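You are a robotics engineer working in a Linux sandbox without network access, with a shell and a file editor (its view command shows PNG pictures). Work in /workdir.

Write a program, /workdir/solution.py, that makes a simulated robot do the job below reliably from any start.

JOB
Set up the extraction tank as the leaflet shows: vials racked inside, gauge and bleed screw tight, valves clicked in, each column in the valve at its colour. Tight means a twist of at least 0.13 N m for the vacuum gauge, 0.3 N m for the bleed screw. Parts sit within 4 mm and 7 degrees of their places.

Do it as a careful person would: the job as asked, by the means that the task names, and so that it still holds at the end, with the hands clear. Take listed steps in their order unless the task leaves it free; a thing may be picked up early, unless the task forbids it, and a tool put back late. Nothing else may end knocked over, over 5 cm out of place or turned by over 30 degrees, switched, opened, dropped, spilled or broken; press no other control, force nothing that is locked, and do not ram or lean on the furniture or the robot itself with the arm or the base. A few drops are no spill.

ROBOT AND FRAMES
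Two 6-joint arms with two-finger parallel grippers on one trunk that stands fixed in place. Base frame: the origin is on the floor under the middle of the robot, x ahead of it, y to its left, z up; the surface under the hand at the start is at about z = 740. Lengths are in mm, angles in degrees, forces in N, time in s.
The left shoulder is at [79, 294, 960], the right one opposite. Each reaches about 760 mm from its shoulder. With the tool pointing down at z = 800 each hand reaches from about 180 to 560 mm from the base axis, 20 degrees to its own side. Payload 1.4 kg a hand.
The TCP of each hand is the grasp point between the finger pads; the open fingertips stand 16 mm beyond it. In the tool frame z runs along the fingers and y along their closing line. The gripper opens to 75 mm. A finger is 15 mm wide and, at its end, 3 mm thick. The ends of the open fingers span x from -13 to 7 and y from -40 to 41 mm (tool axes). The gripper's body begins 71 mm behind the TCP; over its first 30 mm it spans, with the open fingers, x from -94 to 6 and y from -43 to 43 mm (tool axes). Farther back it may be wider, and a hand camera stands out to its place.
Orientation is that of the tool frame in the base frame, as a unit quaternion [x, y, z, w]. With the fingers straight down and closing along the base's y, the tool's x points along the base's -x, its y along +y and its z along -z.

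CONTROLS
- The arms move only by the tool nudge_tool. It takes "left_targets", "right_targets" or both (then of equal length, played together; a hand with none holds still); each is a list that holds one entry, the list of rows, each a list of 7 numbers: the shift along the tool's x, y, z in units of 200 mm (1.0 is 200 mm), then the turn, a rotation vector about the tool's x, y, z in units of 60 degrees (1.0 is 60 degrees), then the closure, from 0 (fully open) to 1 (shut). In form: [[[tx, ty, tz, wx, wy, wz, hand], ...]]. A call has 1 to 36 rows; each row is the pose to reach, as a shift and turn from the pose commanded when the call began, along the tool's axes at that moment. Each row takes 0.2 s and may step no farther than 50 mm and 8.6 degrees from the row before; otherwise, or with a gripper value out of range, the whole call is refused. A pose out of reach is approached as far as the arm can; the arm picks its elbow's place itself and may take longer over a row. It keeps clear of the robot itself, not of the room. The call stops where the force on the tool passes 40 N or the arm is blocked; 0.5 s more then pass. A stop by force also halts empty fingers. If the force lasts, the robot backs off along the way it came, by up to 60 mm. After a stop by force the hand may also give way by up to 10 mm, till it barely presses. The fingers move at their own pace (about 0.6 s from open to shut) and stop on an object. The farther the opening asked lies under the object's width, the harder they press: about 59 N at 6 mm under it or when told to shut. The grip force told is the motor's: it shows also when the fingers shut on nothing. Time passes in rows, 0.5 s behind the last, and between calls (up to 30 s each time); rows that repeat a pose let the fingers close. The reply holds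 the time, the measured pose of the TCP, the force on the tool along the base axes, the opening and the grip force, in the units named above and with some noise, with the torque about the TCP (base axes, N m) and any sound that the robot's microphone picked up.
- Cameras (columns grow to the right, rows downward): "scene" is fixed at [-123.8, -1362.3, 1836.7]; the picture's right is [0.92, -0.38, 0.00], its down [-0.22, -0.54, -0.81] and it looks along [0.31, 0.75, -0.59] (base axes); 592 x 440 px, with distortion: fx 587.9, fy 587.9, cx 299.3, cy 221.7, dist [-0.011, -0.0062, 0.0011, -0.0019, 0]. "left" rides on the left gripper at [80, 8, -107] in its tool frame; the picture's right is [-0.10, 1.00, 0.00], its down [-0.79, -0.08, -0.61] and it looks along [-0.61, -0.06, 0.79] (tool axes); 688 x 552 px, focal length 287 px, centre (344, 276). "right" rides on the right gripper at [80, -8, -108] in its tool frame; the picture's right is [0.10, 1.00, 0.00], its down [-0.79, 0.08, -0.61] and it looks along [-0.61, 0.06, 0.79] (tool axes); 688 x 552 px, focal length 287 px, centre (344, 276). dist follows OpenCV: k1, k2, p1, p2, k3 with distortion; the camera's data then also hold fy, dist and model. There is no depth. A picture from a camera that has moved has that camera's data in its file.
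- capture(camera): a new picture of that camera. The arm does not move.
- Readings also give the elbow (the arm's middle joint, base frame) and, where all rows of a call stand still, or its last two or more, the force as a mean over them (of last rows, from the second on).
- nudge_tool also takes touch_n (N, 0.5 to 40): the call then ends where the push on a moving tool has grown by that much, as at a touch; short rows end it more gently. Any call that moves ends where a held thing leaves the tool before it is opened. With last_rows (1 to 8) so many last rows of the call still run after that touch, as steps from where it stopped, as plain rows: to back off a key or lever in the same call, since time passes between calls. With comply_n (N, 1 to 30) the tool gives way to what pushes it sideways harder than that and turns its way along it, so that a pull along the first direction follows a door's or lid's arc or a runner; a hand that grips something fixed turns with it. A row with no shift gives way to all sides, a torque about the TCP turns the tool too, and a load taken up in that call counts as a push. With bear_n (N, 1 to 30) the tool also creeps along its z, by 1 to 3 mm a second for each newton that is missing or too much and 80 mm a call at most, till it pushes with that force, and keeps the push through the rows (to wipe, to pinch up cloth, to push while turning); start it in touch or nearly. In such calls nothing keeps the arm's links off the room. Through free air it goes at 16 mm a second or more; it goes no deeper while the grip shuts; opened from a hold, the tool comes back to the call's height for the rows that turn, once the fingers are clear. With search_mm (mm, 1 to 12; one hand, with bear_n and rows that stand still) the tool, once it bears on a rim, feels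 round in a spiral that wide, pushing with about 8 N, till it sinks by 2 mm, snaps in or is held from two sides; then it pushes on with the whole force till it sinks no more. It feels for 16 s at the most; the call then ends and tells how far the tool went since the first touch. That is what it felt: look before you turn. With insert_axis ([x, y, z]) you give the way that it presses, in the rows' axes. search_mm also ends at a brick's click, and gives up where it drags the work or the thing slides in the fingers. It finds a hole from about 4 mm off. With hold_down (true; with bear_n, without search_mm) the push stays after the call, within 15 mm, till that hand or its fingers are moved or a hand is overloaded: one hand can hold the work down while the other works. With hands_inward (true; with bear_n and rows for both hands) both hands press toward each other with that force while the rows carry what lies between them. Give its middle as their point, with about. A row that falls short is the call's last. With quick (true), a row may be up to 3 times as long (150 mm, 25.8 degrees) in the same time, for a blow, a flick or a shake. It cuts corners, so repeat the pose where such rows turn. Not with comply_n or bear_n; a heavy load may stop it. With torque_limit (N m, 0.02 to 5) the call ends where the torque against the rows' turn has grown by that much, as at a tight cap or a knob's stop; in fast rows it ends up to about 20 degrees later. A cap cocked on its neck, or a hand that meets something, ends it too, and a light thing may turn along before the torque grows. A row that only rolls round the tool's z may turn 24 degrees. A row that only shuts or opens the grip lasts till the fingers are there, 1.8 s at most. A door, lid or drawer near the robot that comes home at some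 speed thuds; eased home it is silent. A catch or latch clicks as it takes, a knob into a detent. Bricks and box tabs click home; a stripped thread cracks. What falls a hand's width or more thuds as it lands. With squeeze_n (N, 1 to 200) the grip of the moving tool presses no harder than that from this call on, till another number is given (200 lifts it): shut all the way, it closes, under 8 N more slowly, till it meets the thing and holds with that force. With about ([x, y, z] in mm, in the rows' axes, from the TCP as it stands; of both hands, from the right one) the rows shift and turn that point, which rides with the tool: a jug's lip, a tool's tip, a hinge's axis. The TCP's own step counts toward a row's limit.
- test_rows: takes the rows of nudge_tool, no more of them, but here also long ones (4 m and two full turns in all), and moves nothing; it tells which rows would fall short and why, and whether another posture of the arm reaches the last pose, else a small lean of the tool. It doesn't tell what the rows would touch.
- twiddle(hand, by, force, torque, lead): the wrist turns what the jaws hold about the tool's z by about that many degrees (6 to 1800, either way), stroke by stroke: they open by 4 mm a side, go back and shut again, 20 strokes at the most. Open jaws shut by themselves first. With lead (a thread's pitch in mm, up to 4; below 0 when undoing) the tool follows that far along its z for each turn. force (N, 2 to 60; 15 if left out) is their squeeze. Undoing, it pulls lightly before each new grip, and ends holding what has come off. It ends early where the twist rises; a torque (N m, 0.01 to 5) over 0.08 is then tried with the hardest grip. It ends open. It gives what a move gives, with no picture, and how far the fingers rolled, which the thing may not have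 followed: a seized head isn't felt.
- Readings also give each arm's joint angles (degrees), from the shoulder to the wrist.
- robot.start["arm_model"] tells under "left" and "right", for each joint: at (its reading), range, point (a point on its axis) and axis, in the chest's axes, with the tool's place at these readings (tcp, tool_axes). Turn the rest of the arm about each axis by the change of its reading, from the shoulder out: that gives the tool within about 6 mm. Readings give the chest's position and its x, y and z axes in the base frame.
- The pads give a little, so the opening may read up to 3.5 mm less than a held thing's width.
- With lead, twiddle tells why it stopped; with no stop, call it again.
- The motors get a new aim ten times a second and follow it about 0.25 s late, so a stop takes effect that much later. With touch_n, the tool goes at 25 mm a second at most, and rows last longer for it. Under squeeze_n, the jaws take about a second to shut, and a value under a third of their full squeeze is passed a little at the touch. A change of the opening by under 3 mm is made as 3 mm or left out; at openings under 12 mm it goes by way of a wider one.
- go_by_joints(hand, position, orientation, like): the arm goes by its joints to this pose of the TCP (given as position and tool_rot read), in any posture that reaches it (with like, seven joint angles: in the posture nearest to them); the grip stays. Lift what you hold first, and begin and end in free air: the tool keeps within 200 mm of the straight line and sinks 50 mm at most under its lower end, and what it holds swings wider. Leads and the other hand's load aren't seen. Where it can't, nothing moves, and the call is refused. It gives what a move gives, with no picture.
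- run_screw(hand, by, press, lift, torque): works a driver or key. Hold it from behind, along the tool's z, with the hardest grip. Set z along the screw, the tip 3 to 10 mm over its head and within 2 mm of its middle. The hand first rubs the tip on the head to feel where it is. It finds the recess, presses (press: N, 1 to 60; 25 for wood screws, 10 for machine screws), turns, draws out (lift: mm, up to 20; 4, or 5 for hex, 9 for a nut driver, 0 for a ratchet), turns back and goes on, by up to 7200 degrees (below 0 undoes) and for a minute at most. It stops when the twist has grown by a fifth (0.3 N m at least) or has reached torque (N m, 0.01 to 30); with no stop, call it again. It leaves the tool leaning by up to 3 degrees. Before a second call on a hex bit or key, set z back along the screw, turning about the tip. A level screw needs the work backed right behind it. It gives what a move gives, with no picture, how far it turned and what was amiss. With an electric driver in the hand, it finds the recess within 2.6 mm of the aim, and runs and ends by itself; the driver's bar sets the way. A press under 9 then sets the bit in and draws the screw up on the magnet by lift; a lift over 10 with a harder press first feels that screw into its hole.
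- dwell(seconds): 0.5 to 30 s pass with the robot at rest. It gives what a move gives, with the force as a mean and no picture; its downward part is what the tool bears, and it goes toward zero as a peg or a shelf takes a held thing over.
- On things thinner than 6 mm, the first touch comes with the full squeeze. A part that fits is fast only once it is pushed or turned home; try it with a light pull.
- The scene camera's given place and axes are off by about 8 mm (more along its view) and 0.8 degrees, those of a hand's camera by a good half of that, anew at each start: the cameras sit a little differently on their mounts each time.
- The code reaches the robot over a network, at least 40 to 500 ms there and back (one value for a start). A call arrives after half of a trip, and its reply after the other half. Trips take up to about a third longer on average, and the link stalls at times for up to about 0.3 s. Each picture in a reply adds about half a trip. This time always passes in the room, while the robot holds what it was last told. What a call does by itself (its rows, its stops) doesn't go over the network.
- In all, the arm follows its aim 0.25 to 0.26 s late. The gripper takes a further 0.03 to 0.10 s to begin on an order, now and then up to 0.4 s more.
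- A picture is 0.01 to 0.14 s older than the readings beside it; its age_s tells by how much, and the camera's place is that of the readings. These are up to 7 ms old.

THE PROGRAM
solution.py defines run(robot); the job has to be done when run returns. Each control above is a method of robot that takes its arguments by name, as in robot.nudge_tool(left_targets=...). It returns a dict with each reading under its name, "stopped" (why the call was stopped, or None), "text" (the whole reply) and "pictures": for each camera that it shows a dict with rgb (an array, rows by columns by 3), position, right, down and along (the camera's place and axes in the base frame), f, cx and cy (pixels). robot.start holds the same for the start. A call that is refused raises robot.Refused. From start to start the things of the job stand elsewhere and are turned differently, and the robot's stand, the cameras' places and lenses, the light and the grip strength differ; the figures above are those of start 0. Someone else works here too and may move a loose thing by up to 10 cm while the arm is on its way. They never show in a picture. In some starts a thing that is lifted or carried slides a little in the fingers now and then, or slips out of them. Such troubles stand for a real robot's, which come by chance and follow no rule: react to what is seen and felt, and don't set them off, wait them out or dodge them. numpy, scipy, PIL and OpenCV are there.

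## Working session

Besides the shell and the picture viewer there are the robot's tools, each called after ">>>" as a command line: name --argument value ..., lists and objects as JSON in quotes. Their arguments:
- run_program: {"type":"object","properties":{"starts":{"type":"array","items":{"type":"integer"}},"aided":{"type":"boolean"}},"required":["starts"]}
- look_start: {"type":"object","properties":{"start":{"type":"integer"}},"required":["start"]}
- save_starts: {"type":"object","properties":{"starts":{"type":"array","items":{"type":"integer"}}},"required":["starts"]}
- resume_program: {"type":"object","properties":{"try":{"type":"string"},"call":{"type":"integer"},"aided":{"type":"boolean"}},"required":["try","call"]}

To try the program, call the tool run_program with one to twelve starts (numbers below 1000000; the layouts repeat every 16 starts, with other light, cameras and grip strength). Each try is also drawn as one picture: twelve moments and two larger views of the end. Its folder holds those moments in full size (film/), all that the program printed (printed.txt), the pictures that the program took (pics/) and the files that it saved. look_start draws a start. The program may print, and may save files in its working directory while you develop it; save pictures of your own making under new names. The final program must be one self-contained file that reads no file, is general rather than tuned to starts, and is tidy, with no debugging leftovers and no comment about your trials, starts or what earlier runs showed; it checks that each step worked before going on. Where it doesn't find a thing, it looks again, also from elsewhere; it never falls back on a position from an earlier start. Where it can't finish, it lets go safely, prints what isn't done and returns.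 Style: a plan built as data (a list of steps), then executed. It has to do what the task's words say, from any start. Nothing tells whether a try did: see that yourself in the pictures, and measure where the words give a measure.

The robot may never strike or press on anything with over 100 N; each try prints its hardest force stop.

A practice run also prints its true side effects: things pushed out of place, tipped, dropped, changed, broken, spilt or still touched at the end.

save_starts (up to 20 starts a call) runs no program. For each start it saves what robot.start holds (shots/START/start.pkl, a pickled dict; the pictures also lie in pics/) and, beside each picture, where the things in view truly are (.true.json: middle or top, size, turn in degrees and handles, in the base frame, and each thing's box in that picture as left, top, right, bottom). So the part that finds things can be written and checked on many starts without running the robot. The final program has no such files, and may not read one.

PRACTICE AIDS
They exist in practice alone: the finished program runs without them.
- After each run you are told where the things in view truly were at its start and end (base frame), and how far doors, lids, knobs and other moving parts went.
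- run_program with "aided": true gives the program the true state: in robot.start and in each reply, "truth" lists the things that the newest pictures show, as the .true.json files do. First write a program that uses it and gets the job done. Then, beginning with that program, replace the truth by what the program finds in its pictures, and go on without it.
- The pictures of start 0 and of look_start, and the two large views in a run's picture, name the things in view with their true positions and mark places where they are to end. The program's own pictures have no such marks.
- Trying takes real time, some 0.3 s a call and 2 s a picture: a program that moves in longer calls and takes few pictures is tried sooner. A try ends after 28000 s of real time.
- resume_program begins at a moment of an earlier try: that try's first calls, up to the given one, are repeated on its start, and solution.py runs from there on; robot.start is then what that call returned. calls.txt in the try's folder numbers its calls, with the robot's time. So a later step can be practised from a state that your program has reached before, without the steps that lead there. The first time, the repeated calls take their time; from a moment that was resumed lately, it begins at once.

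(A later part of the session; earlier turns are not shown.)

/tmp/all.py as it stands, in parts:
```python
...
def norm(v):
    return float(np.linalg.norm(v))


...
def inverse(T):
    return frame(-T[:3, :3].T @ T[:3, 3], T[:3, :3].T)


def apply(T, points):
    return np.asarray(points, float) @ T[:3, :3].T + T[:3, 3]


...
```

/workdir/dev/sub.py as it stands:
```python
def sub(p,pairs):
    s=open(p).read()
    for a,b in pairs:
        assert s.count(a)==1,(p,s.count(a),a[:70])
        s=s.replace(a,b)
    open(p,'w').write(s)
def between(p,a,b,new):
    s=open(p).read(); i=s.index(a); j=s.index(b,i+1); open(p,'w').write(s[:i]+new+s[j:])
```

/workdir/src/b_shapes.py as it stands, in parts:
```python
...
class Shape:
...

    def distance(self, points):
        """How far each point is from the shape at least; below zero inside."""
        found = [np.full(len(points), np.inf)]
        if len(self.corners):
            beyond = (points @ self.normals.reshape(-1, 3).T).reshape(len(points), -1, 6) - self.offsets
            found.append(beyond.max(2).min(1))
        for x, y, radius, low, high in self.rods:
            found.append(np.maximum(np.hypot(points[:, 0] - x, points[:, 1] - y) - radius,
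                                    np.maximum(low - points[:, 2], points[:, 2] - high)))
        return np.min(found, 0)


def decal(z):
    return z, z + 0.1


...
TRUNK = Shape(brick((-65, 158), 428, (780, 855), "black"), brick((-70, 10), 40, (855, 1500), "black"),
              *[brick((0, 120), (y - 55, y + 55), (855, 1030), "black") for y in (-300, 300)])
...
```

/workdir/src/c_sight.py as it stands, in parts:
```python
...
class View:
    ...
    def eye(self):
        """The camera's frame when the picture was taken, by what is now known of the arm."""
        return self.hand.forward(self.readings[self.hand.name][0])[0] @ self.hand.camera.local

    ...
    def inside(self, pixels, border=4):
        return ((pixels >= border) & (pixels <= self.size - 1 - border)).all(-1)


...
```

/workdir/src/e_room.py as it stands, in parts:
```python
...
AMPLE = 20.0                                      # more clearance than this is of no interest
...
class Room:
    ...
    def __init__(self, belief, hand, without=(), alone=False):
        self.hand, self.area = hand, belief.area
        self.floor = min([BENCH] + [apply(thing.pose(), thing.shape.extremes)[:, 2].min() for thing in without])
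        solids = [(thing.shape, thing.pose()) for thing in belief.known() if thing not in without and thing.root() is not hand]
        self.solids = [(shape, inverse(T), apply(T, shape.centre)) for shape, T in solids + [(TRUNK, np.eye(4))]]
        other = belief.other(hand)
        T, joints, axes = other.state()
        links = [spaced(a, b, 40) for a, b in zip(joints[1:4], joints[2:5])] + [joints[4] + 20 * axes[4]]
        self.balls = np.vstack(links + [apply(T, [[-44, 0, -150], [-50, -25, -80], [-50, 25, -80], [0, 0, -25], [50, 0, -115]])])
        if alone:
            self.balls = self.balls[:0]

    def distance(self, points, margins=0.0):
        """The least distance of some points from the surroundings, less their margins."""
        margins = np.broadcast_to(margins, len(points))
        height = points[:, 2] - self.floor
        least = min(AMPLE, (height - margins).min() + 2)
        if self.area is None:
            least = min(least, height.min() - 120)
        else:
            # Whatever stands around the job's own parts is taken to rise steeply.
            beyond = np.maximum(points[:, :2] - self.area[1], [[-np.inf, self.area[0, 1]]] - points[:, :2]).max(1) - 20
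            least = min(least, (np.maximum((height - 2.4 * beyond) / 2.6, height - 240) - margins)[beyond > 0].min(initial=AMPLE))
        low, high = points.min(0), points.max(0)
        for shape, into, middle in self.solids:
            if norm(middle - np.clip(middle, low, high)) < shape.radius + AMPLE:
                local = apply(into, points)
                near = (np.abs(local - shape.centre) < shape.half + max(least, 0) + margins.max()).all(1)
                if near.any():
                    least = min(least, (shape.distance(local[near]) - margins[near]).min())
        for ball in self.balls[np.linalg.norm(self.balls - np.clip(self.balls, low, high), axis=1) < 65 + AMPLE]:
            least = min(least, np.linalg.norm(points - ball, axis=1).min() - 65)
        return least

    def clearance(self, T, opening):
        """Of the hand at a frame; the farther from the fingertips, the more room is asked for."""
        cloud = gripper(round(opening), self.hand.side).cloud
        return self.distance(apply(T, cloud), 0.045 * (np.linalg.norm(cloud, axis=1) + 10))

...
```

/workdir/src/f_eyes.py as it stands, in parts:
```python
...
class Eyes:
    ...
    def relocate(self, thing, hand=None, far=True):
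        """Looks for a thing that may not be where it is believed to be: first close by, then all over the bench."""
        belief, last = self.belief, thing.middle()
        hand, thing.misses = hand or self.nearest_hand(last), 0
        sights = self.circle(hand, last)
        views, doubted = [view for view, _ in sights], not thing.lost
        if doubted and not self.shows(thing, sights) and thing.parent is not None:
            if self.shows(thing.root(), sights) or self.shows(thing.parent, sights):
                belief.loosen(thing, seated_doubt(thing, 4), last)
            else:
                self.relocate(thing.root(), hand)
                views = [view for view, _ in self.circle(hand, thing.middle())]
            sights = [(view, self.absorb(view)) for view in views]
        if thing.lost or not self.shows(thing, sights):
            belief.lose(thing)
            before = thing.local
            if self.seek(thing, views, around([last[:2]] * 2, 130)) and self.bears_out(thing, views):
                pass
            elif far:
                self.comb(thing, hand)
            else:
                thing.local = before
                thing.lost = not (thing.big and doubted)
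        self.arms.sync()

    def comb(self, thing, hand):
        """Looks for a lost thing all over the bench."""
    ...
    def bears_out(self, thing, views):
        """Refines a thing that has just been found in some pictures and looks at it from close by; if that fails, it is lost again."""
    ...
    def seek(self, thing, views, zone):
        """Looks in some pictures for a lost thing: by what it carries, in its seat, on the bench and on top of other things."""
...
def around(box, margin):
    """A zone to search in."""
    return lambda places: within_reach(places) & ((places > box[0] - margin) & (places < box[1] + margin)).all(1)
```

```bash
cd /workdir && cat dev/head.py dev/dry.py dev/build.sh dev/lg.sh; cat /tmp/o2.txt | tail -5; tail -30 /tmp/dry2.txt
```

```text
# ======== development only
import pickle, time, sys, traceback, re
np.set_printoptions(precision=1,suppress=True,linewidth=190)
LOG=open('log.txt','w'); REC=[None]; LOOKS=[]; TRUTH=[]; STATES=[]
def say(*a): print('%4d %5.0f'%(len(REC[0].calls),REC[0].clock) if REC[0] else '',*a,file=LOG,flush=True)
class Recorder:
    """keeps every call and reply, so that a run can be replayed offline"""
    def __init__(s,robot): s.r=robot; s.start=robot.start; s.Refused=robot.Refused; s.calls=[]; s.npic=0; s.clock=0; REC[0]=s
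    def __getattr__(s,name):
        def call(**k):
            if s.clock>min(LIMIT,T0[0]+STEP_LIMIT): raise Overtime()
            try: r=getattr(s.r,name)(**k)
            except s.r.Refused as e: s.calls.append((name,k,str(e))); say('REFUSED',name,e); raise
            small=r
            if r.get('pictures'): small={**r,'pictures':{n:{**p,'rgb':cv2.imencode('.png',np.asarray(p['rgb']))[1]} for n,p in r['pictures'].items()}}
            s.calls.append((name,k,small)); s.npic+=name=='capture'; s.clock=r.get('clock',s.clock)
            if r.get('truth'): TRUTH[:]=r['truth']
            if name not in('capture','test_rows'):
                t=' | '.join(l for l in r['text'].split('\n') if l.strip() and not l.startswith('stops so') and ('reach' in l or not re.match(r'(clock|left|right|chest)[ _:]',l)))
                if t or r['stopped']: say('     <%s>'%name,r['stopped'] or '',t[:400])
            return r
        return call
    def save(s):
        pickle.dump((dict(s.start),s.calls),open('calls.pkl','wb')); pickle.dump(LOOKS,open('looks.pkl','wb')); pickle.dump(STATES,open('states.pkl','wb'))
def dump(belief):
    return dict(things=[(t.kind,None if t.local is None else t.pose(),t.sunk_to,t.lost) for t in belief.things if t.shape],area=belief.area,
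                hands={n:(h.errors,h.camera.local) for n,h in belief.hands.items()})
def state(job):
    B=job.belief; idx=lambda t:None if t is None else t.name if isinstance(t,Hand) else B.things.index(t)
    return dict(call=len(REC[0].calls),things=[(t.kind,t.local,idx(t.parent),t.lost,t.sunk_to,t.fast,t.goal and tuple(t.goal._replace(host=idx(t.goal.host)))) for t in B.things],area=B.area,cov=B.cov.astype(np.float32),
                hands={n:dict(errors=h.errors,grey=h.grey,held=idx(h.held),gripped=h.gripped,drive={k:np.copy(v) for k,v in vars(h.drive).items() if k not in('chain','name')}) for n,h in B.hands.items()})
def restore(job,S):
    B=job.belief; get=lambda i:None if i is None else B.hands[i] if isinstance(i,str) else B.things[i]
    for t,(k,local,parent,lost,sunk,fast,goal) in zip(B.things,S['things']): t.local,t.parent,t.lost,t.sunk_to,t.fast,t.goal=local,get(parent),lost,sunk,fast,goal and Seat(get(goal[0]),*goal[1:])
    B.area,B.cov=S['area'],S['cov'].astype(float)
    for n,h in B.hands.items():
        d=S['hands'][n]; h.errors,h.grey,h.held,h.gripped=d['errors'],d['grey'],get(d['held']),d['gripped']
        for k,v in d['drive'].items(): setattr(h.drive,k,v if v.ndim else v.item())
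        h.q,h.opening=h.drive.q,h.drive.opening
def true(name):
    return [(t['centre'],t['yaw'],t['tilt']) for t in TRUTH if name in t['name']]
def which(robot):
    S={0:-123.8,1:343.5,2:180.3,3:-171.7,4:141.2,5:171.1,6:-85.6,7:166.2,8:221.7,9:230.7,10:51.,11:19.2,12:-40.2,13:57.6,14:71.9,15:260.1}
    return min(S,key=lambda k:abs(S[k]-robot.start['pictures']['scene']['position'][0]))
def trace(cls,name,after=None,before=None):
    if not hasattr(cls,name): return
    f=getattr(cls,name)
    def g(self,*a,**k):
        b=before(self,*a,**k) if before else None
        r=f(self,*a,**k)
        if after:
            t=after(self,r,b,*a,**k)
            if t: say(*t)
        return r
    setattr(cls,name,g)
def rel(t,seat):
    return t.pose()[:3,3]-seat_frame(seat)[:3,3], 'lean %.1f'%offset_from(t,seat)[2]
def posed(T): return '(%d %d %d y%.0f p%.0f)'%(*T[:3,3],heading(T[:3,1])-90,np.degrees(np.arctan2(T[:3,2]@cross(T[:3,1],UP),-T[2,2])))
def alpha(g): return np.degrees(np.arctan2(g.frame[0,2],-g.frame[2,2]))
def _look(s,r,b,hand,*a,**k):
    LOOKS.append(dict(call=len(REC[0].calls),eye=hand.camera.pose(),things=[(t.kind,t.pose(),r.get(t)) for t in s.belief.known()]))
    held=[h.held for h in s.belief.hands.values() if h.held]
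    o=['  look',hand.name[0],' '.join('%s%.2f'%(t.kind[:3],v) for t,v in r.items() if v<.6 or t in held)]
    if held and b is not None: o+=['shift',held[0].local[:3,3]-b[:3,3],'%.1fdeg'%gap(held[0].local,b)[1]]
    return o
trace(Eyes,'look',_look,lambda s,hand,*a,**k:next((h.held.local for h in s.belief.hands.values() if h.held),None))
trace(Eyes,'side_look',lambda s,r,b,h,p:['  side look',b,'->',off(h),'lean %.1f'%offset_from(h.held,SEAT[0])[2]],lambda s,h,p:off(h))
trace(Eyes,'relocate',lambda s,r,b,t,*a,**k:['  RELOCATED' if t.lost or b is None or norm(b-t.middle())>4 else '  stays',t.kind,b,'->',t.middle(),'axis',t.pose()[:3,2],'LOST'*bool(t.lost),t.parent and t.parent.kind],lambda s,t,*a,**k:(say('  relocate',t.kind),None if t.local is None else t.middle())[1])
trace(Eyes,'check_lengthwise',lambda s,r,b,v,t:norm(t.middle()-b)>1 and ['  SLID',t.kind,b,'->',t.middle()],lambda s,v,t:t.middle())
trace(Eyes,'bears_out',lambda s,r,b,t,v:['  found' if r else '  PHANTOM',t.kind,t.middle()])
trace(Eyes,'comb',None,lambda s,t,*a:say('  COMB',t.kind))
trace(Eyes,'shows',lambda s,r,b,t,sights:not r and ['  not shown',t.kind,[round(sh[t],2) for _,sh in sights if t in sh]])
trace(Planner,'plan',lambda s,r,b,seat,*a,**k:[' plan',s.thing.kind,s.thing.middle(),'axis',s.thing.pose()[:3,2]]+([r[1].name,'a%.0f w%.0f'%(alpha(r[2]),r[2].width),apply(r[2].frame,PADS),'cost %.1f'%r[0],'' if r[3] is seat else 'STOP %s %s'%(seat_frame(r[3])[:3,3],r[3].host and r[3].host.kind)] if r else ['NO PLAN'])+['TIGHT'*(s.tight<0),'%.1fs'%(time.process_time()-b)],lambda *a,**k:time.process_time())
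trace(Hands,'upright_grip',lambda s,r,b,t,*a:[' upright',t.kind,r[0].name,'a%.0f'%alpha(r[1]),apply(r[1].frame,PADS)])
trace(Hands,'straddle',lambda s,r,b,h,t,g,*a,**k:['  straddle',posed(r.frame),'err',(h.pose()-r.frame)[:3,3],'open %.0f'%r.opening] if r else ['  MOVED',t.kind])
trace(Hands,'grasp',lambda s,r,b,h,t,g,*a,**k:r and ['  grasp %.1f/%.1f %.0fN'%(h.opening,g.width,h.drive.grip_force)])
trace(Hands,'carry',lambda s,r,b,h,seat,*a,**k:['  carry',posed(h.pose()),'open %.1f'%h.opening,*rel(h.held,seat)])
SEAT=[None]
trace(Hands,'carry',None,lambda s,h,seat:SEAT.__setitem__(0,seat))
trace(Hands,'click',None,lambda s,h,t,g,seat:SEAT.__setitem__(0,seat))
def off(h):
    T=seat_frame(SEAT[0]); return h.held.pose()[:3,3]-T[:3,3]
trace(Hands,'lower',lambda s,r,b,h,g,*a,**k:['   lower',b,'->',off(h),'F',h.drive.force],lambda s,h,g,*a,**k:off(h))
trace(Hands,'bear',lambda s,r,b,h,f0,f1:f1 and h.held and ['    push %.0f'%f1,off(h),'F',h.drive.force,'lean %.1f'%offset_from(h.held,SEAT[0])[2]])
trace(Hands,'swing',lambda s,r,b,h,T,c,a0,a1,n=0,*a,**k:n and ['   swing %.0f..%.0f'%(a0,a1),r,'at %.0f'%np.degrees(angle_about(UP,T[:3,1],h.pose()[:3,1])),'ft %.2f'%h.drive.torque[2],'err',(h.pose()-turned(T,c,a1))[:3,3],'o %.1f %.0fN'%(h.opening,h.drive.grip_force)])
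trace(Hands,'feels_bench',lambda s,r,b,h,x,y:['  bench at %.0f'%x,r])
trace(Hands,'has_entered',lambda s,r,b,h,seat,*a,**k:['  entered' if r else '  NOT ENTERED',*rel(h.held,seat),'fast'*bool(h.held.fast)])
trace(Hands,'transfer',lambda s,r,b,h,t,g,seat:[' put' if r else ' NOT PUT',t.kind,*rel(t,seat)])
trace(Hands,'tighten',lambda s,r,b,t,seat:[' tightened',t.kind,*rel(t,seat)])
trace(Hands,'abandon',None,lambda s,h:say('  ABANDON',h.held.kind))
trace(Hands,'draw',lambda s,r,b,t,g,*a,**k:[' drawn',b,'->',t.pose()[:3,3],'goal',g[:3,3],'yaw %.1f'%heading(t.pose()[:3,0])],lambda s,t,*a,**k:t.pose()[:3,3])
LIMIT=2700; STEP_LIMIT=620; T0=[0]
class Overtime(Exception): pass
def execute(robot,plan,S=None):
    robot=Recorder(robot); job=Job(robot); failed=0
    if S: restore(job,S)
    try:
        for step in plan:
            say('STEP',step[0]); T0[0]=robot.clock; STATES.append((step[0],state(job)))
            if not perform(robot,job,*step):
                STATES.append(('failed',state(job))); print('FAILED',step[0]); failed+=1
                break
            if step[1] is Job.survey: pickle.dump(dump(job.belief),open('survey.pkl','wb')); say('lost',[t.kind for t in job.belief.things if t.lost])
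            robot.save()
        perform(robot,job,'clear',Job.stand_clear)
        for t in job.belief.known():
            if t.parent is not None: say('final',t.kind,t.local[:3,3],t.local[:3,2]*57)
    except Exception: say(traceback.format_exc()); print(traceback.format_exc()[-300:])
    finally: robot.save(); _print('clock %.0f pics %d cpu %.0f'%(robot.clock,robot.npic,time.process_time()))
def run(robot): execute(robot,PLAN)
_print=print
def print(*a,**k):
    if 'file' not in k: say('PRINT',*a)
    _print(*a,**k)
"""dry run of the plan on a saved world: ideal arms, no pictures. args: S or S:seed (a loose thing is moved now and then)"""
import sys,pickle,glob,os
src=''.join(open(f).read() for f in sorted(glob.glob('/workdir/src/*.py')))
open('/tmp/all.py','w').write(src); os.chdir('/tmp'); exec(compile(src,'/tmp/all.py','exec'))
WIDTH=[0]
def follow(self,paths,wrenches=None,slop=0,**o):
    for n,p in paths.items():
        d=self.drives[n]; d.q=d.aim=d.motors=np.array(p[-1]); d.opening=WIDTH[0] if d.closure>=1 else 75*(1-d.closure)
        d.torque=np.array([0,0,.2+(TURNS.pop() if 'torque_limit' in o and TURNS else 'torque_limit' in o)])
        assert d.q.shape==(6,)
    return True
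TURNS=[]
Body.follow=follow
Body.send=lambda s,aims,**o:follow(s,aims)
Body.take=lambda s,r:r
Eyes.look=lambda s,h,*a,**k:{}
Eyes.snap=lambda s,h:None
Eyes.absorb=lambda s,v,*a,**k:{t:1 for t in s.belief.known()}
_g=Hands.shut
def shut(s,h,t,g,*a,**k): WIDTH[0]=g.width; return _g(s,h,t,g,*a,**k)
Hands.shut=shut
_p=Hands.press
def press(s,h,pushes): _p(s,h,pushes); s.body.snaps+=len(pushes)>1
Hands.press=press
_d=Hands.draw
def draw(s,*a,**k): WIDTH[0]=7; return _d(s,*a,**k)
Hands.draw=draw
_t=Hands.screw_down
def screw_down(s,t,seat,tq): TURNS[:]=[0,0]; h=_t(s,t,seat,tq); t.local=seat.frame; return h
Hands.screw_down=screw_down
_f=Hands.feels_bench
def feels(s,h,x,y):
    rise=Arms.rise; Arms.rise=lambda *a:(rise(*a),OK.append(1)); OK=[]
    try: _f(s,h,x,y)
    finally: Arms.rise=rise
    return bool(OK) and x>EDGE[0]
Hands.feels_bench=feels; EDGE=[0]
def scatter(B,t,rnd,far=100):
    "someone moves a loose thing"
    T=t.pose(); others=[o for o in B.known() if o is not t]
    for _ in range(200):
        a=rnd.uniform(0,6.3); d=rnd.uniform(40,far)*np.array([np.cos(a),np.sin(a),0]); N=turned(T,t.middle(),rnd.uniform(-1,1)*(15 if t.big else 180)); N=shifted(N,d)
        if t.sunk_to>BENCH+5 and not t.big: return
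        c=apply(N,t.shape.cloud)
        if c[:,0].min()>EDGE[0]+10 and c[:,0].max()<720 and all(o.shape.distance(apply(inverse(o.pose()),c)).min()>6 for o in others): t.local=N; say('SCATTER',t.kind,t.middle()); return
def survey(self):
    B=self.belief; W=pickle.load(open(f'/workdir/dev/world{S}.pkl','rb'))
    for t,(k,T,sunk,lost) in zip(B.things[2:],W['things']):
        if not lost: B.put(t,T,spread(1,1)); t.sunk_to=sunk
    for n,(e,c) in W['hands'].items(): B.hands[n].errors=e
    EDGE[0]=self.parts['tank'][0].local[0,3]-335
    if SEED:
        rnd=np.random.default_rng(SEED*100+S)
        for t in B.known():
            if t.kind in('valve','gauge','screw',*COLOURS) and rnd.random()<.5: scatter(B,t,rnd)
        for h in B.hands.values(): h.errors[:6]=np.radians(rnd.normal(size=6)*[.7,.7,.7,2.2,1.3,1.8])
    B.area=self.extent()
Eyes.survey=survey
exec(compile(open('/workdir/dev/head.py').read(),'/workdir/dev/head.py','exec'))
class Fake:
    Refused=KeyError
    def __init__(s,st): s.start=st
    def __getattr__(s,n): return lambda **k:dict(text='',stopped=None)
for A in sys.argv[1:]:
    S,SEED=map(int,(A+':0').split(':')[:2])
    LOG=open(f'/tmp/dry{A}.txt','w'); _print('==',A,flush=True); execute(Fake(pickle.load(open(f'/workdir/shots/{S}/start.pkl','rb'))),PLAN)
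#!/bin/bash
cd /workdir; cat src/*.py "$@" > solution.py; python -c "import ast;ast.parse(open('solution.py').read())"; wc -l solution.py
#!/bin/bash
# lg.sh run first last : the log between two calls, without noise
awk -v a=$2 -v b=$3 '$1>=a && $1<=b' /workdir/runs/$1/log.txt | grep -v '<nudge_tool>  stops so far: [0-9]*$' | sed -E 's/ (via|str|tra)[0-9.]+//g; s/stopped in row ([0-9]+) \([a-z]+ hand\): the arm was blocked; the commanded pose is now the measured one/BLOCKED r\1/g; s/\| stops so far.*//; s/stops so far.*//; s/  +/ /g; s/\[ /[/g; s/^ *([0-9]+) [0-9]+/\1/' | cut -c1-${4:-150}
== 2
clock 0 pics 0 cpu 125
   0     0   grasp 14.8/14.8 0N
   0     0   look l  shift [0. 0. 0.] 0.0deg
   0     0   look l  shift [0. 0. 0.] 0.0deg
   0     0   carry (398 -79 952 y-75 p30) open 14.8 [-0.1  0.1 23. ] lean 0.1
   0     0   side look [-0.1  0.1 23. ] -> [-0.1  0.1 23. ] lean 0.1
   0     0    lower [-0.1  0.1 13. ] -> [-0.2  0.2 -2.5] F [-0.6  0.5  1.3]
   0     0   look l  shift [0. 0. 0.] 0.0deg
   0     0   entered [-0.2  0.2 -2.5] lean 0.2 
   0     0   look l 
   0     0  put purple [-0. -0.  0.] lean 0.0
   0     0 STEP checking the lid and the columns
   0     0 final lid [-0.2  0.1 84.8] [ 0. -0. 57.]
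   0     0 final rack [-0.2  0.1 10.5] [ 0. -0. 57.]
   0     0 final vial [34. -0.  5.] [-0. -0. 57.]
   0     0 final vial [68. -0.  5.] [-0. -0. 57.]
   0     0 final vial [ 0. -0.  5.] [-0. -0. 57.]
   0     0 final vial [-34.   0.   5.] [-0. -0. 57.]
   0     0 final vial [-68.   0.   5.] [-0. -0. 57.]
   0     0 final gauge [-111.6    0.    26. ] [ 0.  0. 57.]
   0     0 final screw [111.6   0.   26. ] [ 0.  0. 57.]
   0     0 final valve [34.   0.  17.4] [-0. -0. 57.]
   0     0 final valve [68.   0.  17.4] [-0. -0. 57.]
   0     0 final valve [-68.    0.   17.4] [-0. -0. 57.]
   0     0 final valve [ 0.   0.  17.4] [-0. -0. 57.]
   0     0 final valve [-34.    0.   17.4] [-0. -0. 57.]
   0     0 final red [-68.    0.   38.6] [-0. -0. 57.]
   0     0 final yellow [-34.    0.   38.6] [-0. -0. 57.]
   0     0 final green [ 0.   0.  38.6] [-0. -0. 57.]
   0     0 final blue [34.   0.  38.6] [-0. -0. 57.]
   0     0 final purple [68.  -0.  38.6] [-0. -0. 57.]
```

```bash
cd /workdir && export OPENBLAS_NUM_THREADS=1 && cat dev/sub.py && grep -E ' plan|STEP|PRINT' /tmp/dry2.txt | cut -c1-190 && (cd dev && timeout 500 python -m cProfile -o /tmp/prof.out dry.py 2 > /tmp/o2.txt 2>&1; python -c "
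import pstats
p=pstats.Stats('/tmp/prof.out'); p.sort_stats('cumulative').print_stats(38)" | cut -c1-150 | tail -45)
```

```text
def sub(p,pairs):
    s=open(p).read()
    for a,b in pairs:
        assert s.count(a)==1,(p,s.count(a),a[:70])
        s=s.replace(a,b)
    open(p,'w').write(s)
def between(p,a,b,new):
    s=open(p).read(); i=s.index(a); j=s.index(b,i+1); open(p,'w').write(s[:i]+new+s[j:])
   0     0 STEP finding the parts
   0     0 STEP drawing the tank within reach
   0     0 STEP the rack in the tank
   0     0  plan rack [235.9 -11.4 774.7] axis [0. 0. 1.] right a-12 w28 [17.  0. 48.] cost 9.6   0.2s
   0     0 STEP drawing the tank nearer
   0     0  plan lid [330.7 -29.3 758.8] axis [0. 0. 1.] left a0 w30 [ 2.  0. 25.] cost 0.4   0.0s
   0     0  plan valve [375.3 134.1 745.8] axis [ 0.9 -0.5 -0. ] right a90 w32 [-4.9  0.8 16.1] cost 17.7 STOP [ 457.4 -304.1  747.2] None  12.6s
   0     0 STEP vial 1 in the rack
   0     0  plan vial [ 217.4 -210.3  778.2] axis [ 0. -0.  1.] left a30 w15 [-0.5  0.  63.9] cost 2.8   4.0s
   0     0 STEP vial 2 in the rack
   0     0  plan vial [ 265.6 -209.3  778.1] axis [0. 0. 1.] right a15 w15 [ 0.8  0.  63.9] cost 1.3   1.6s
   0     0 STEP vial 3 in the rack
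   0     0  plan vial [ 313.8 -208.4  778. ] axis [0. 0. 1.] right a15 w15 [ 0.8  0.  63.9] cost 1.2   1.3s
   0     0 STEP vial 4 in the rack
   0     0  plan vial [ 361.7 -207.6  777.7] axis [0. 0. 1.] right a15 w15 [ 0.8  0.  63.9] cost 1.1   1.2s
   0     0 STEP vial 5 in the rack
   0     0  plan vial [ 409.9 -206.4  777.3] axis [0. 0. 1.] right a15 w15 [ 0.8  0.  63.9] cost 1.3   1.2s
   0     0 STEP checking the vials
   0     0 STEP the lid on the tank
   0     0  plan lid [300.9 -29.3 758.5] axis [0. 0. 1.] right a0 w30 [-2.  0. 25.] cost 0.9   0.1s
   0     0 STEP the vacuum gauge screwed tight
   0     0  plan gauge [ 384.5 -373.6  756.3] axis [0. 0. 1.] right a30 w40 [ 0.  0. 25.] cost 0.2   0.2s
   0     0 STEP the bleed screw screwed tight
   0     0  plan screw [ 359.5 -266.5  752.8] axis [-0. -0.  1.] right a15 w26 [ 0.   0.  20.5] cost 0.1   0.2s
   0     0 STEP valve 1 clicked in
   0     0  plan valve [252.8 171.2 761.2] axis [-0. -0.  1.] left a0 w14 [ 0.   0.  25.5] cost 0.6   0.6s
   0     0 STEP valve 2 clicked in
   0     0  plan valve [196.5 197.3 746.5] axis [-1.  -0.2  0. ] NO PLAN  11.4s
   0     0  plan valve [196.5 197.3 746.5] axis [-1.  -0.2  0. ] left a-120 w14 [ 2.9  0.  21.5] cost 25.4 STOP [273.3  39.9 747.2] None TIGHT 15.3s
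   0     0  plan valve [273.3  55.9 747.2] axis [0. 1. 0.] left a-45 w14 [ 4.6  0.  27.3] cost 8.1   1.4s
   0     0 STEP valve 3 clicked in
   0     0  plan valve [279.7 200.4 746. ] axis [ 1. -0. -0.] left a75 w14 [-3.8  0.  28.6] cost 16.7   12.7s
   0     0 STEP valve 4 clicked in
   0     0  plan valve [ 441.3 -304.1  747.2] axis [-1.  0.  0.] right a-45 w14 [ 4.6  0.  27.3] cost 9.6   0.4s
   0     0 STEP valve 5 clicked in
   0     0  plan valve [459.5 166.8 745.2] axis [ 0.4 -0.9 -0. ] left a90 w14 [-4.5  0.  27.5] cost 18.4 STOP [273.3  60.  747.2] None  11.9s
   0     0  plan valve [273.3  44.  747.2] axis [-0. -1.  0.] left a55 w14 [-2.5  0.  29.7] cost 8.7   2.0s
   0     0 STEP column 1 in its valve
   0     0  plan red [498.1 216.1 774.7] axis [-0. -0.  1.] left a-15 w15 [ 0.  0. 32.] cost 1.9   0.6s
   0     0 STEP column 2 in its valve
   0     0  plan yellow [219.5 302.6 774.7] axis [-0. -0.  1.] left a-15 w15 [ 3.1  0.  48.8] cost 2.7   1.0s
   0     0 STEP column 3 in its valve
   0     0  plan green [387.5 300.1 774.6] axis [-0. -0.  1.] left a-15 w15 [ 0.  0. 32.] cost 2.4   0.6s
   0     0 STEP column 4 in its valve
   0     0  plan blue [259.3 327.5 774.8] axis [-0. -0.  1.] left a30 w15 [ 0.  0. 60.] cost 3.6   1.1s
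   0     0 STEP column 5 in its valve
   0     0  plan purple [338.9 312.9 774.6] axis [-0. -0.  1.] left a30 w15 [ 0.  0. 60.] cost 3.3   0.9s
   0     0 STEP checking the lid and the columns

   Ordered by: cumulative time
   List reduced from 2517 to 38 due to restriction <38>

   ncalls  tottime  percall  cumtime  percall filename:lineno(function)
    379/1    0.004    0.000  150.620  150.620 {built-in method builtins.exec}
        1    0.002    0.002  150.620  150.620 dry.py:1(<module>)
        1    0.001    0.001  150.112  150.112 /workdir/dev/head.py:95(execute)
       25    0.000    0.000  149.816    5.993 /tmp/all.py:2631(perform)
   425/70    0.008    0.000  148.238    2.118 /workdir/dev/head.py:49(g)
       27    0.000    0.000  142.315    5.271 /tmp/all.py:2229(move)
       31    0.000    0.000  126.187    4.071 /tmp/all.py:2244(bring)
       10    0.000    0.000  103.581   10.358 /tmp/all.py:2545(bring_one)
    81834   23.610    0.000   97.157    0.001 /tmp/all.py:1269(distance)
    65008    0.545    0.000   96.605    0.001 /tmp/all.py:1291(clearance)
       23    0.006    0.000   96.451    4.194 /tmp/all.py:2212(choose)
       24    0.008    0.000   96.388    4.016 /tmp/all.py:1929(plan)
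      483    0.026    0.000   94.607    0.196 /tmp/all.py:1881(transfer)
     4292    0.893    0.000   91.908    0.021 /tmp/all.py:1839(best)
        5    0.000    0.000   90.295   18.059 /tmp/all.py:2584(click_valve)
  3309358   43.726    0.000   43.726    0.000 {method 'reduce' of 'numpy.ufunc' objects}
       23    0.001    0.000   37.931    1.649 /tmp/all.py:2175(transfer)
    10217    0.060    0.000   31.616    0.003 /tmp/all.py:1303(passage)
       23    0.001    0.000   30.997    1.348 /tmp/all.py:2153(insert)
   106806    0.440    0.000   20.220    0.000 /tmp/all.py:587(solve)
   191486    6.765    0.000   18.672    0.000 /tmp/all.py:431(distance)
   767293    0.351    0.000   18.592    0.000 {method 'max' of 'numpy.ndarray' objects}
   100869    0.364    0.000   18.497    0.000 /tmp/all.py:1819(reachable)
       87    0.007    0.000   18.325    0.211 /tmp/all.py:1373(travel)
       87    0.030    0.000   18.184    0.209 /tmp/all.py:1319(route)
        5    0.000    0.000   18.114    3.623 /tmp/all.py:2588(set_column)
       12    0.006    0.000   18.077    1.506 /tmp/all.py:1524(side_look)
      811    0.028    0.000   17.488    0.022 /tmp/all.py:1324(is_clear)
        2    0.000    0.000   17.466    8.733 /tmp/all.py:2509(draw_tank)
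      204    0.049    0.000   17.430    0.085 /tmp/all.py:1442(vantage)
    13370    0.192    0.000   17.353    0.001 /tmp/all.py:1296(arm_room)
     1693    0.005    0.000   16.942    0.010 {built-in method builtins.all}
     6334    0.041    0.000   16.863    0.003 /tmp/all.py:1326(<genexpr>)
    99278    0.074    0.000   15.929    0.000 /tmp/all.py:1833(bound)
        1    0.000    0.000   15.770   15.770 /tmp/all.py:2256(put_aside)
       54    0.002    0.000   15.260    0.283 /tmp/all.py:1980(hover)
   440409    0.229    0.000   13.758    0.000 {method 'all' of 'numpy.ndarray' objects}
```

```bash
cd /workdir && cat src/d_search.py
```

```text
# ---------------------------------------------------------------- finding things

def marks(tone, weight, x=(0,), y=(0,), z=(0,), beside=(0,)):
    """Points of a thing that show a tone (or, with a weight below zero, don't); beside is across the line of sight."""
    points = np.array([[a, b, c, d] for a in x for b in y for c in z for d in beside], float)
    return tone, weight, points


def both(*values):
    return [sign * value for value in values for sign in (-1, 1)]


def block_marks(tone, x, y, z):
    return [marks(tone, 1, both(x - 6, 0.62 * x, x / 5), both(y - 6), [z]),
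            marks(tone, -0.6, both(x - 15, x / 3), both(y + 12), [z / 2]), marks(tone, -0.4, both(x + 12), both(6), [z / 2])]


MARKS = {
    "lid": [marks(colour, 0.2, [x - 5, x + 5], both(28), [12]) for x, colour in zip(SLOTS, COLOURS)],
    "rack": block_marks("teal", 121, 30, 3) + [marks("teal", 0.5, both(85, 51, 17), both(8), [52])],
    "tank": [marks("black", 0.6, both(135, 90, 30), both(45), [7]), marks("black", 0.4, both(126, 80, 30), both(35), [92]),
             marks("floor", 0.4, both(110, 60, 20), both(15), [13]), marks("black", -0.6, both(110, 60, 20), both(15), [13])],
    "strip": block_marks("slate", 118, 16, 14) + [marks("black", 0.3, STORES, z=[14])],
    "tray": block_marks("slate", 118, 19, 24) + [marks("brown", 0.3, STORES, z=[30])],
    "vial": [marks("brown", 1, z=[30, 45, 58], beside=both(3)), marks("brown", -0.7, z=[30, 45, 58], beside=both(12)),
             marks("brown", -0.2, z=[82])],
    "gauge": [marks("white", 1, both(8), both(8), [33]), marks("brass", 0.5, z=[3], beside=both(4)),
              marks("black", 0.4, z=[20], beside=both(19)), marks("white", -0.7, z=[33], beside=both(23)),
              marks("black", -0.2, z=[20], beside=both(27))],
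    "screw": [marks("brass", 1, z=[18, 26], beside=both(7)), marks("brass", -0.7, z=[18, 26], beside=both(18)),
              marks("brass", -0.4, z=[-18, 50])],
    "valve": [marks("black", 1, z=[15, 22, 28], beside=both(2.5)), marks("black", -0.8, z=[15, 22, 28], beside=both(11)),
              marks("black", -0.25, z=[42]), marks("black", -0.25, z=[3]), marks("white", 0.15, z=[4])],
    **{colour: [marks(colour, 1, z=[29, 38, 47], beside=both(3)), marks(colour, -0.6, z=[29, 47], beside=both(12)),
                marks(colour, -0.4, z=[12, 66]), marks("white", 0.3, z=[16, 62, 68])] for colour in COLOURS},
}
TILTS = {"vial": [0, 0, 90], "valve": [90, 90, 0, 180], "gauge": [0, 0, 0, 54, 90, 180], "screw": [0, 0, 0, 74, 90, 180],
         **{colour: [0, 0, 90, 90, 55, 180] for colour in COLOURS}}
TELLTALES = {"lid": 5, "gauge": 2}                # how many of a thing's first marks a search may start from
HOLDERS = {"strip": (5, 14), "tray": (5, 24)}     # the heights of a hole's floor and of its mouth
HOLDER_OF = {"vial": "tray", "valve": "strip", **dict.fromkeys(COLOURS, "strip")}
SLOPPY = {"black": 0.14, "white": 0.05, "floor": 0.02}


def likeness(image, tone):
    """From 0 to 1: how much each pixel looks like a tone, in light or shade."""
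    own = np.log(np.array(TONES[tone], np.float32) + 0.06)
    logs = np.log(image + np.float32(0.06)) - own
    light = logs.mean(-1)
    hue = ((logs - light[..., None]) ** 2).sum(-1) / (0.012 + 0.4 * norm(own - own.mean()) + SLOPPY.get(tone, 0)) ** 2
    darker, lighter = {"black": (1.5, 0.22), "white": (0.17, 1.0), "slate": (0.5, 0.25), "floor": (0.2, 0.3)}.get(tone, (0.7, 0.4))
    return np.exp(-0.5 * (hue + (light / np.where(light < 0, darker, lighter)) ** 2))


class Relief:
    """How high over the bench something can rest at each place: on top of some things, or else at a given level."""

    def __init__(self, things, level=0.0):
        self.heights = np.full((100, 200), level)
        for thing in things:
            cloud = apply(thing.pose(), thing.shape.cloud)
            np.maximum.at(self.heights, self.cells(cloud[:, :2]), cloud[:, 2] - BENCH)
        raised = self.heights[self.heights > 3]
        self.levels = raised if len(raised) else [level]

    def cells(self, places):
        return tuple(np.clip(places / 10 + [0, 100], 0, [99, 199]).astype(int).T)

    def __call__(self, places):
        return self.heights[self.cells(places)]


def enlarged(coarse):
    return cv2.resize(coarse, None, fx=COARSE, fy=COARSE, interpolation=cv2.INTER_NEAREST)


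class Search:
    """Looks for things in several pictures by scoring a great many poses."""

    def __init__(self, belief, views, relief=None):
        self.belief, self.views, self.relief = belief, views, relief
        self.eyes = [view.eye() for view in views]
        self.random = np.random.default_rng(0)
        self.maps = {}
        self.covers = [belief.rendering(view) for view in views]

    def map(self, k, tone):
        """Likeness to a tone; not a number where a known thing accounts for that tone."""
        if (k, tone) not in self.maps:
            depth, colour, _ = self.covers[k]
            known = cv2.dilate((np.isfinite(depth) & (likeness(colour, tone) > 0.3)).astype(np.uint8), np.ones((2, 2)))
            like = likeness(self.views[k].image, tone).astype(np.float16)
            like[enlarged(known) > 0] = np.nan
            self.maps[k, tone] = like
        return self.maps[k, tone]

    def holes(self, kind):
        """Where a thing of a kind could stand in a holder."""
        holders = [thing for thing in self.belief.known() if thing.kind == HOLDER_OF.get(kind)]
        return np.array([apply(holder.pose(), [x, 0, 0])[:2] for holder in holders for x in STORES]).reshape(-1, 2)

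    def frames(self, kind, poses):
        """Places, axes and hidden heights for rows of x and y of the middle, heading and tilt."""
        shape, levels = SHAPES[kind], np.zeros((len(poses), 2))
        if self.relief is not None:
            ahead = shape.half[0] * np.c_[np.cos(np.radians(poses[:, 2])), np.sin(np.radians(poses[:, 2]))] * (shape.radius > 60)
            levels[:, 0] = np.max([self.relief(poses[:, :2] + share * ahead) for share in (-0.8, -0.4, 0, 0.4, 0.8)], 0)
        for hole in self.holes(kind):
            levels[(np.linalg.norm(poses[:, :2] - hole, axis=1) < 5) & (poses[:, 3] == 0)] = HOLDERS[HOLDER_OF[kind]]
        R = Rotation.from_euler("ZY", poses[:, 2:], degrees=True).as_matrix()
        lowest = (R[:, 2] @ shape.extremes.T).min(1)
        return np.c_[poses[:, :2] - (R @ shape.centre)[:, :2], BENCH + levels[:, 0] - lowest], R, levels[:, 1]

    def score(self, kind, poses):
        places, R, _ = self.frames(kind, poses)
        total, count = np.zeros(len(poses)), np.zeros(len(poses))
        local = np.vstack([points for _, _, points in MARKS[kind]])
        centres = (places[:, None] + local[:, :3] @ R.transpose(0, 2, 1)).astype(np.float32)
        for k, (view, eye) in enumerate(zip(self.views, self.eyes)):
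            beside = unit(np.cross(R[:, :, 2], places - eye[:3, 3])).astype(np.float32)
            pixels, ahead = view.project(eye.astype(np.float32), centres + local[:, 3:].astype(np.float32) * beside[:, None])
            u, v = np.clip(pixels + 0.5, 0, view.size - 1).astype(int).transpose(2, 0, 1)
            shown = view.inside(pixels) & (ahead[..., 2] > 40) & (self.covers[k][0][v // COARSE, u // COARSE] > ahead[..., 2] - 6)
            first, worth, seen = 0, 0, 0
            for tone, weight, points in MARKS[kind]:
                part = slice(first, first + len(points))
                first = part.stop
                like = self.map(k, tone)[v[:, part], u[:, part]].astype(np.float32)
                valid = shown[:, part] & ~np.isnan(like)
                worth = worth + weight * np.where(valid, like - 0.25 * (weight > 0), 0).mean(1)
                seen = seen + (weight > 0) * weight * valid.mean(1)
            total += np.maximum(worth, -0.1)
            count += seen
        return total / (count + 0.8)

    def seeds(self, kind, count, zone):
        """Random poses that each bring one of the thing's marks onto a pixel of its tone."""
        poses = []
        for k, (view, eye) in enumerate(zip(self.views, self.eyes)):
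            tone, _, points = MARKS[kind][k % TELLTALES.get(kind, 1)]
            v, u = np.nonzero((self.map(k, tone) > 0.45) & (enlarged(self.covers[k][0]) > 130))
            if len(u):
                pick = self.random.integers(len(u), size=4 * count // len(self.views))
                rays = view.rays(eye, np.c_[u[pick], v[pick]])
                tries = np.c_[np.zeros((len(pick), 2)), self.random.uniform(-180, 180, len(pick)),
                              self.random.choice(TILTS.get(kind, [0]), len(pick))]
                tries[::2, 2] = 90 * np.round(tries[::2, 2] / 90) + wrap(tries[::2, 2], 90) / 4
                places, R, _ = self.frames(kind, tries)
                mark = places + np.einsum("nij,nj->ni", R, points[self.random.integers(len(points), size=len(pick)), :3])
                if self.relief is not None:
                    mark[:, 2] += self.random.choice(self.relief.levels, len(pick)) - self.relief(tries[:, :2])
                reach = (mark[:, 2] - eye[2, 3]) / np.minimum(rays[:, 2], -1e-3)
                tries[:, :2] = eye[:2, 3] + reach[:, None] * rays[:, :2] - mark[:, :2]
                poses.append(tries[zone(tries[:, :2]) & (reach < 650)])
        poses = np.vstack(poses + [np.zeros((0, 4))])
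        crowd = np.unique(poses[:, :2] // 12, axis=0, return_inverse=True, return_counts=True)
        return poses[np.argsort(self.random.random(len(poses)) * crowd[2][crowd[1].ravel()] ** 0.7)[:count]]

    def varied(self, kind, poses, mm):
        """Poses near the given ones; when the scatter is wide, some small things get another way to rest."""
        shape, count = SHAPES[kind], len(poses)
        poses, noise = poses.copy(), self.random.normal(size=(count, 5)) * mm
        if mm > 3 and shape.radius < 60:
            poses[::2, 2:] = np.c_[self.random.uniform(-180, 180, count), self.random.choice(TILTS.get(kind, [0]), count)][::2]
        along = np.radians(poses[:, 2])
        poses[:, :2] += noise[:, :2] + 2 * (shape.radius > 60) * noise[:, 4:] * np.c_[np.cos(along), np.sin(along)]
        poses[:, 2] += noise[:, 2] * 60 / shape.radius
        poses[:, 3] += noise[:, 3] * 30 / shape.radius * (poses[:, 3] % 180 > 0)
        return poses

    def candidates(self, kind, wanted, zone):
        """The best poses at places apart from each other."""
        shape = SHAPES[kind]
        poses = self.seeds(kind, 3000 + 250 * wanted, zone)
        if not len(poses):
            return []
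        scores = self.score(kind, poses)
        for mm in (6, 5, 4, 3, 2, 1.4, 1):
            order = np.argsort(-scores)
            poses, scores = poses[order], scores[order]
            free, groups = np.ones(len(poses), bool), []
            while free.any() and len(groups) < (3 if mm > 4 else 1) * wanted:
                offsets = poses[:, :2] - poses[free.argmax(), :2]
                if shape.radius > 60:
                    offsets = offsets @ spin(poses[free.argmax(), 2])[:2, :2] * [0.12, 0.6]
                near = free & (np.linalg.norm(offsets, axis=1) < 13 + 0.2 * shape.radius * (shape.radius < 60))
                near &= (poses[:, 3] == 0) == (poses[free.argmax(), 3] == 0)
                groups.append(np.resize(np.flatnonzero(near)[:6], 60 if mm > 4 else 150))
                free &= ~near
            tries = self.varied(kind, poses[np.concatenate(groups)], mm)
            poses, scores = np.vstack([poses, tries]), np.r_[scores, self.score(kind, tries)]
        holes = self.holes(kind)
        poses = np.vstack([poses[[group[0] for group in groups]], np.c_[holes, np.zeros_like(holes)][zone(holes)]])
        return [(score, frame(place, R), hidden) for score, place, R, hidden in zip(self.score(kind, poses), *self.frames(kind, poses))
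                if score > 0.03]

    def verify(self, kind, T, hidden):
        """Fits the edges in the nearest pictures; gives the thing and the share of its edges that are there."""
        thing = Thing(kind, None)
        thing.local, thing.sunk_to = T, BENCH + hidden + 1
        lengthwise = np.r_[T[:3, 0] * 8 * (kind in HOLDERS), 0, 0, 0]
        doubt, fits = resting_doubt(thing, 3) + np.outer(lengthwise, lengthwise), []
        middle = apply(T, thing.shape.centre)
        for k in np.argsort([norm(eye[:3, 3] - middle) for eye in self.eyes]):
            view = self.views[k]
            self.belief.advance(view.readings)
            fit = Fit(view, thing, thing.local, doubt + self.belief.slack(view.hand, middle), self.belief.scene())
            if fit.amount > 5:
                fits.append(fit)
                if fit.support > 0.5:
                    gain = doubt @ np.linalg.inv(doubt + self.belief.slack(view.hand, middle) + 1e-9 * np.eye(6))
                    thing.local = twisted(thing.local, gain @ fit.moved, apply(thing.local, thing.shape.centre))
                    doubt = doubt - gain @ (doubt - np.linalg.inv(np.linalg.inv(fit.doubt) + fit.weight) @ gain.T)
                    doubt = (doubt + doubt.T) / 2
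            if len(fits) == 4:
                break
        return thing, sum(fit.amount * fit.support for fit in fits) / (sum(fit.amount for fit in fits) + 6)

    def find(self, wanted, zone, spare, least):
        """For counts of kinds, the best things that don't overlap."""
        rated = []
        for kind, count in wanted.items():
            for score, T, hidden in self.candidates(kind, 2 * count + spare, zone):
                ends = [T, T @ frame([0, 0, 77.5], np.diag([1.0, -1, -1]))] if kind in COLOURS and abs(T[2, 2]) < 0.5 else [T]
                thing, support = max((self.verify(kind, end, hidden) for end in ends), key=lambda pair: pair[1])
                cloud = apply(thing.local, thing.shape.cloud)
                cloud = cloud[cloud[:, 2] > thing.sunk_to]
                room = np.min([np.full(len(cloud), -0.5)] + [other.shape.distance(apply(inverse(other.pose()), cloud))
                                                             for other in self.belief.known()], 0)
                support += 0.08 * (hidden > 0) - 0.05 * (0.25 < abs(T[2, 2]) < 0.98)
                support -= 0.03 * max(-room.min() - 2, 0) + 2 * max(np.mean(room < -0.5) - 0.1, 0)
                if support > least - 0.12 * thing.big:
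                    rated.append((support + 0.5 * score, thing))
        found = []
        for _, thing in sorted(rated, key=lambda pair: -pair[0]):
            apart = all(other.shape.distance(apply(inverse(other.pose()), thing.middle()[None]))[0] > 1
                        for other in found + self.belief.known() if other.kind not in ("tank", "rack"))
            if apart and sum(other.kind == thing.kind for other in found) < wanted[thing.kind]:
                found.append(thing)
        return found


def resting_doubt(thing, mm, share=1.0):
    """How unsure the pose is of a thing that lies, is perched or stands in a holder or on the bench; share scales all but its place."""
    lowest = apply(thing.pose(), thing.shape.extremes)[:, 2].min()
    if lowest > max(BENCH + 4, thing.sunk_to):
        return spread([mm, mm, 4 * share], [6 * share, 6 * share, 60 * mm / thing.shape.radius])
    if abs(thing.pose()[2, 2]) < 0.98:
        return spread([mm, mm, 1.5 * share], [5 * share, 5 * share, 60 * mm / thing.shape.radius])
    if thing.sunk_to > BENCH + 5:
        return spread([mm, mm, 0.5 * share], [1.5 * share, 1.5 * share, 1])
    return spread([mm, mm, 0.3 * share], [0.15 * share, 0.15 * share, 40 * mm / thing.shape.radius])
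```

```bash
cd /workdir && export OPENBLAS_NUM_THREADS=1 && PYTHONPATH=dev python - <<'E'
from sub import *
between('src/b_shapes.py','''    def distance(self, points):
        """How far each point is from the shape''','''

def decal''','''    def distance(self, points):
        """How far each point is from the shape at least; below zero inside."""
        x, y, z = points = np.ascontiguousarray(points.T)
        across, along, radius, low, high = self.rods.T[..., None]
        bricks = (self.normals @ points - self.offsets[..., None]).max(1, initial=-np.inf)
        rods = np.maximum(np.sqrt((x - across) ** 2 + (y - along) ** 2) - radius, np.maximum(low - z, z - high))
        return np.vstack([bricks, rods]).min(0)
''')
between('src/e_room.py','''        margins = np.broadcast_to(margins, len(points))''','''    def clearance''','''        margins, points = np.broadcast_to(margins, len(points)), np.ascontiguousarray(points.T)
        low, high, height = points.min(1), points.max(1), points[2] - self.floor
        least = min(AMPLE, (height - margins).min() + 2)
        if self.area is None:
            least = min(least, height.min() - 120)
        else:
            # Whatever stands around the job's own parts is taken to rise steeply.
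            (_, right), (back, left) = self.area
            beyond = np.maximum(points[0] - back, np.maximum(points[1] - left, right - points[1])) - 20
            least = min(least, (np.maximum((height - 2.4 * beyond) / 2.6, height - 240) - margins)[beyond > 0].min(initial=AMPLE))
        apart = np.linalg.norm(np.maximum(np.maximum(self.boxes[:, 0] - high, low - self.boxes[:, 1]), 0), axis=1) - margins.max()
        for k in np.argsort(apart):
            if apart[k] > max(least, 0):
                break
            shape, into = self.solids[k]
            local = into[:3, :3] @ points + into[:3, 3:]
            near = (np.abs(local - shape.centre[:, None]) < (shape.half + max(least, 0) + margins.max())[:, None]).all(0)
            if near.any():
                least = min(least, (shape.distance(local[:, near].T) - margins[near]).min())
        for ball in self.balls[np.linalg.norm(self.balls - np.clip(self.balls, low, high), axis=1) < 65 + AMPLE]:
            least = min(least, np.linalg.norm(points - ball[:, None], axis=0).min() - 65)
        return least

''')
sub('src/e_room.py',[('''        self.solids = [(shape, inverse(T), apply(T, shape.centre)) for shape, T in solids + [(TRUNK, np.eye(4))]]
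''','''        solids.append((TRUNK, np.eye(4)))
        self.solids = [(shape, inverse(T)) for shape, T in solids]
        self.boxes = np.array([np.sort(apply(T, shape.extremes), 0)[[0, -1]] for shape, T in solids])
''')])
sub('src/f_eyes.py',[('''            if self.seek(thing, views, around([last[:2]] * 2, 130)) and self.bears_out(thing, views):
                pass
            elif far:
                self.comb(thing, hand)
            else:
                thing.local = before
''','''            found = self.seek(thing, views, around([last[:2]] * 2, 130)) and self.bears_out(thing, views)
            if far and not found:
                self.comb(thing, hand)
            elif not found:
                thing.local = before
''')])
E
grep -n "\.solids" src/*.py dev/*.py | grep -v "^src/e_room"; cd dev && timeout 500 python -m cProfile -o /tmp/prof.out dry.py 2 > /tmp/o2.txt 2>&1; cat /tmp/o2.txt; python -c "
import pstats
p=pstats.Stats('/tmp/prof.out'); p.sort_stats('tottime').print_stats(14)" | cut -c1-150 | tail -20; grep -E ' plan|PRINT' /tmp/dry2.txt | cut -c1-190 | grep -v vial
```

```text
== 2
clock 0 pics 0 cpu 70
   Ordered by: internal time
   List reduced from 2521 to 14 due to restriction <14>

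   ncalls  tottime  percall  cumtime  percall filename:lineno(function)
    81831    9.844    0.000   21.355    0.000 /tmp/all.py:1268(distance)
  1519609    8.430    0.000    8.430    0.000 {Rodrigues}
  2682549    6.087    0.000    6.087    0.000 {method 'reduce' of 'numpy.ufunc' objects}
   116643    5.552    0.000   10.658    0.000 /tmp/all.py:113(forward)
   106816    4.075    0.000   12.823    0.000 /tmp/all.py:127(solve)
   189088    3.957    0.000    6.399    0.000 /tmp/all.py:431(distance)
   442329    2.707    0.000    2.888    0.000 /tmp/all.py:62(apply)
   397703    2.016    0.000    2.763    0.000 /tmp/all.py:39(angle_about)
    48231    1.170    0.000    6.257    0.000 /tmp/all.py:150(weight_torques)
   127238    1.072    0.000    1.553    0.000 /tmp/all.py:594(leeway)
   194335    1.025    0.000    2.991    0.000 /tmp/all.py:643(twisted)


   0     0  plan rack [235.9 -11.4 774.7] axis [0. 0. 1.] right a-12 w28 [17.  0. 48.] cost 9.6   0.2s
   0     0  plan lid [330.7 -29.3 758.8] axis [0. 0. 1.] left a0 w30 [ 2.  0. 25.] cost 0.4   0.0s
   0     0  plan valve [375.3 134.1 745.8] axis [ 0.9 -0.5 -0. ] right a90 w32 [-4.9  0.8 16.1] cost 17.7 STOP [ 457.4 -304.1  747.2] None  6.0s
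   0     0  plan lid [300.9 -29.3 758.5] axis [0. 0. 1.] right a0 w30 [-2.  0. 25.] cost 0.9   0.1s
   0     0  plan gauge [ 384.5 -373.6  756.3] axis [0. 0. 1.] right a30 w40 [ 0.  0. 25.] cost 0.2   0.2s
   0     0  plan screw [ 359.5 -266.5  752.8] axis [-0. -0.  1.] right a15 w26 [ 0.   0.  20.5] cost 0.1   0.2s
   0     0  plan valve [252.8 171.2 761.2] axis [-0. -0.  1.] left a0 w14 [ 0.   0.  25.5] cost 0.6   0.5s
   0     0  plan valve [196.5 197.3 746.5] axis [-1.  -0.2  0. ] NO PLAN  4.5s
   0     0  plan valve [196.5 197.3 746.5] axis [-1.  -0.2  0. ] left a-120 w14 [ 2.9  0.  21.5] cost 25.4 STOP [273.3  39.9 747.2] None TIGHT 5.9s
   0     0  plan valve [273.3  55.9 747.2] axis [0. 1. 0.] left a-45 w14 [ 4.6  0.  27.3] cost 8.1   0.5s
   0     0  plan valve [279.7 200.4 746. ] axis [ 1. -0. -0.] left a75 w14 [-3.8  0.  28.6] cost 16.7   5.4s
   0     0  plan valve [ 441.3 -304.1  747.2] axis [-1.  0.  0.] right a-45 w14 [ 4.6  0.  27.3] cost 9.6   0.3s
   0     0  plan valve [459.5 166.8 745.2] axis [ 0.4 -0.9 -0. ] left a90 w14 [-4.5  0.  27.5] cost 18.4 STOP [273.3  60.  747.2] None  4.9s
   0     0  plan valve [273.3  44.  747.2] axis [-0. -1.  0.] left a55 w14 [-2.5  0.  29.7] cost 8.7   0.7s
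   0     0  plan red [498.1 216.1 774.7] axis [-0. -0.  1.] left a-15 w15 [ 0.  0. 32.] cost 1.9   0.7s
   0     0  plan yellow [219.5 302.6 774.7] axis [-0. -0.  1.] left a-15 w15 [ 3.1  0.  48.8] cost 2.7   0.9s
   0     0  plan green [387.5 300.1 774.6] axis [-0. -0.  1.] left a-15 w15 [ 0.  0. 32.] cost 2.4   0.7s
   0     0  plan blue [259.3 327.5 774.8] axis [-0. -0.  1.] left a30 w15 [ 0.  0. 60.] cost 3.6   1.1s
   0     0  plan purple [338.9 312.9 774.6] axis [-0. -0.  1.] left a30 w15 [ 0.  0. 60.] cost 3.3   0.9s
```

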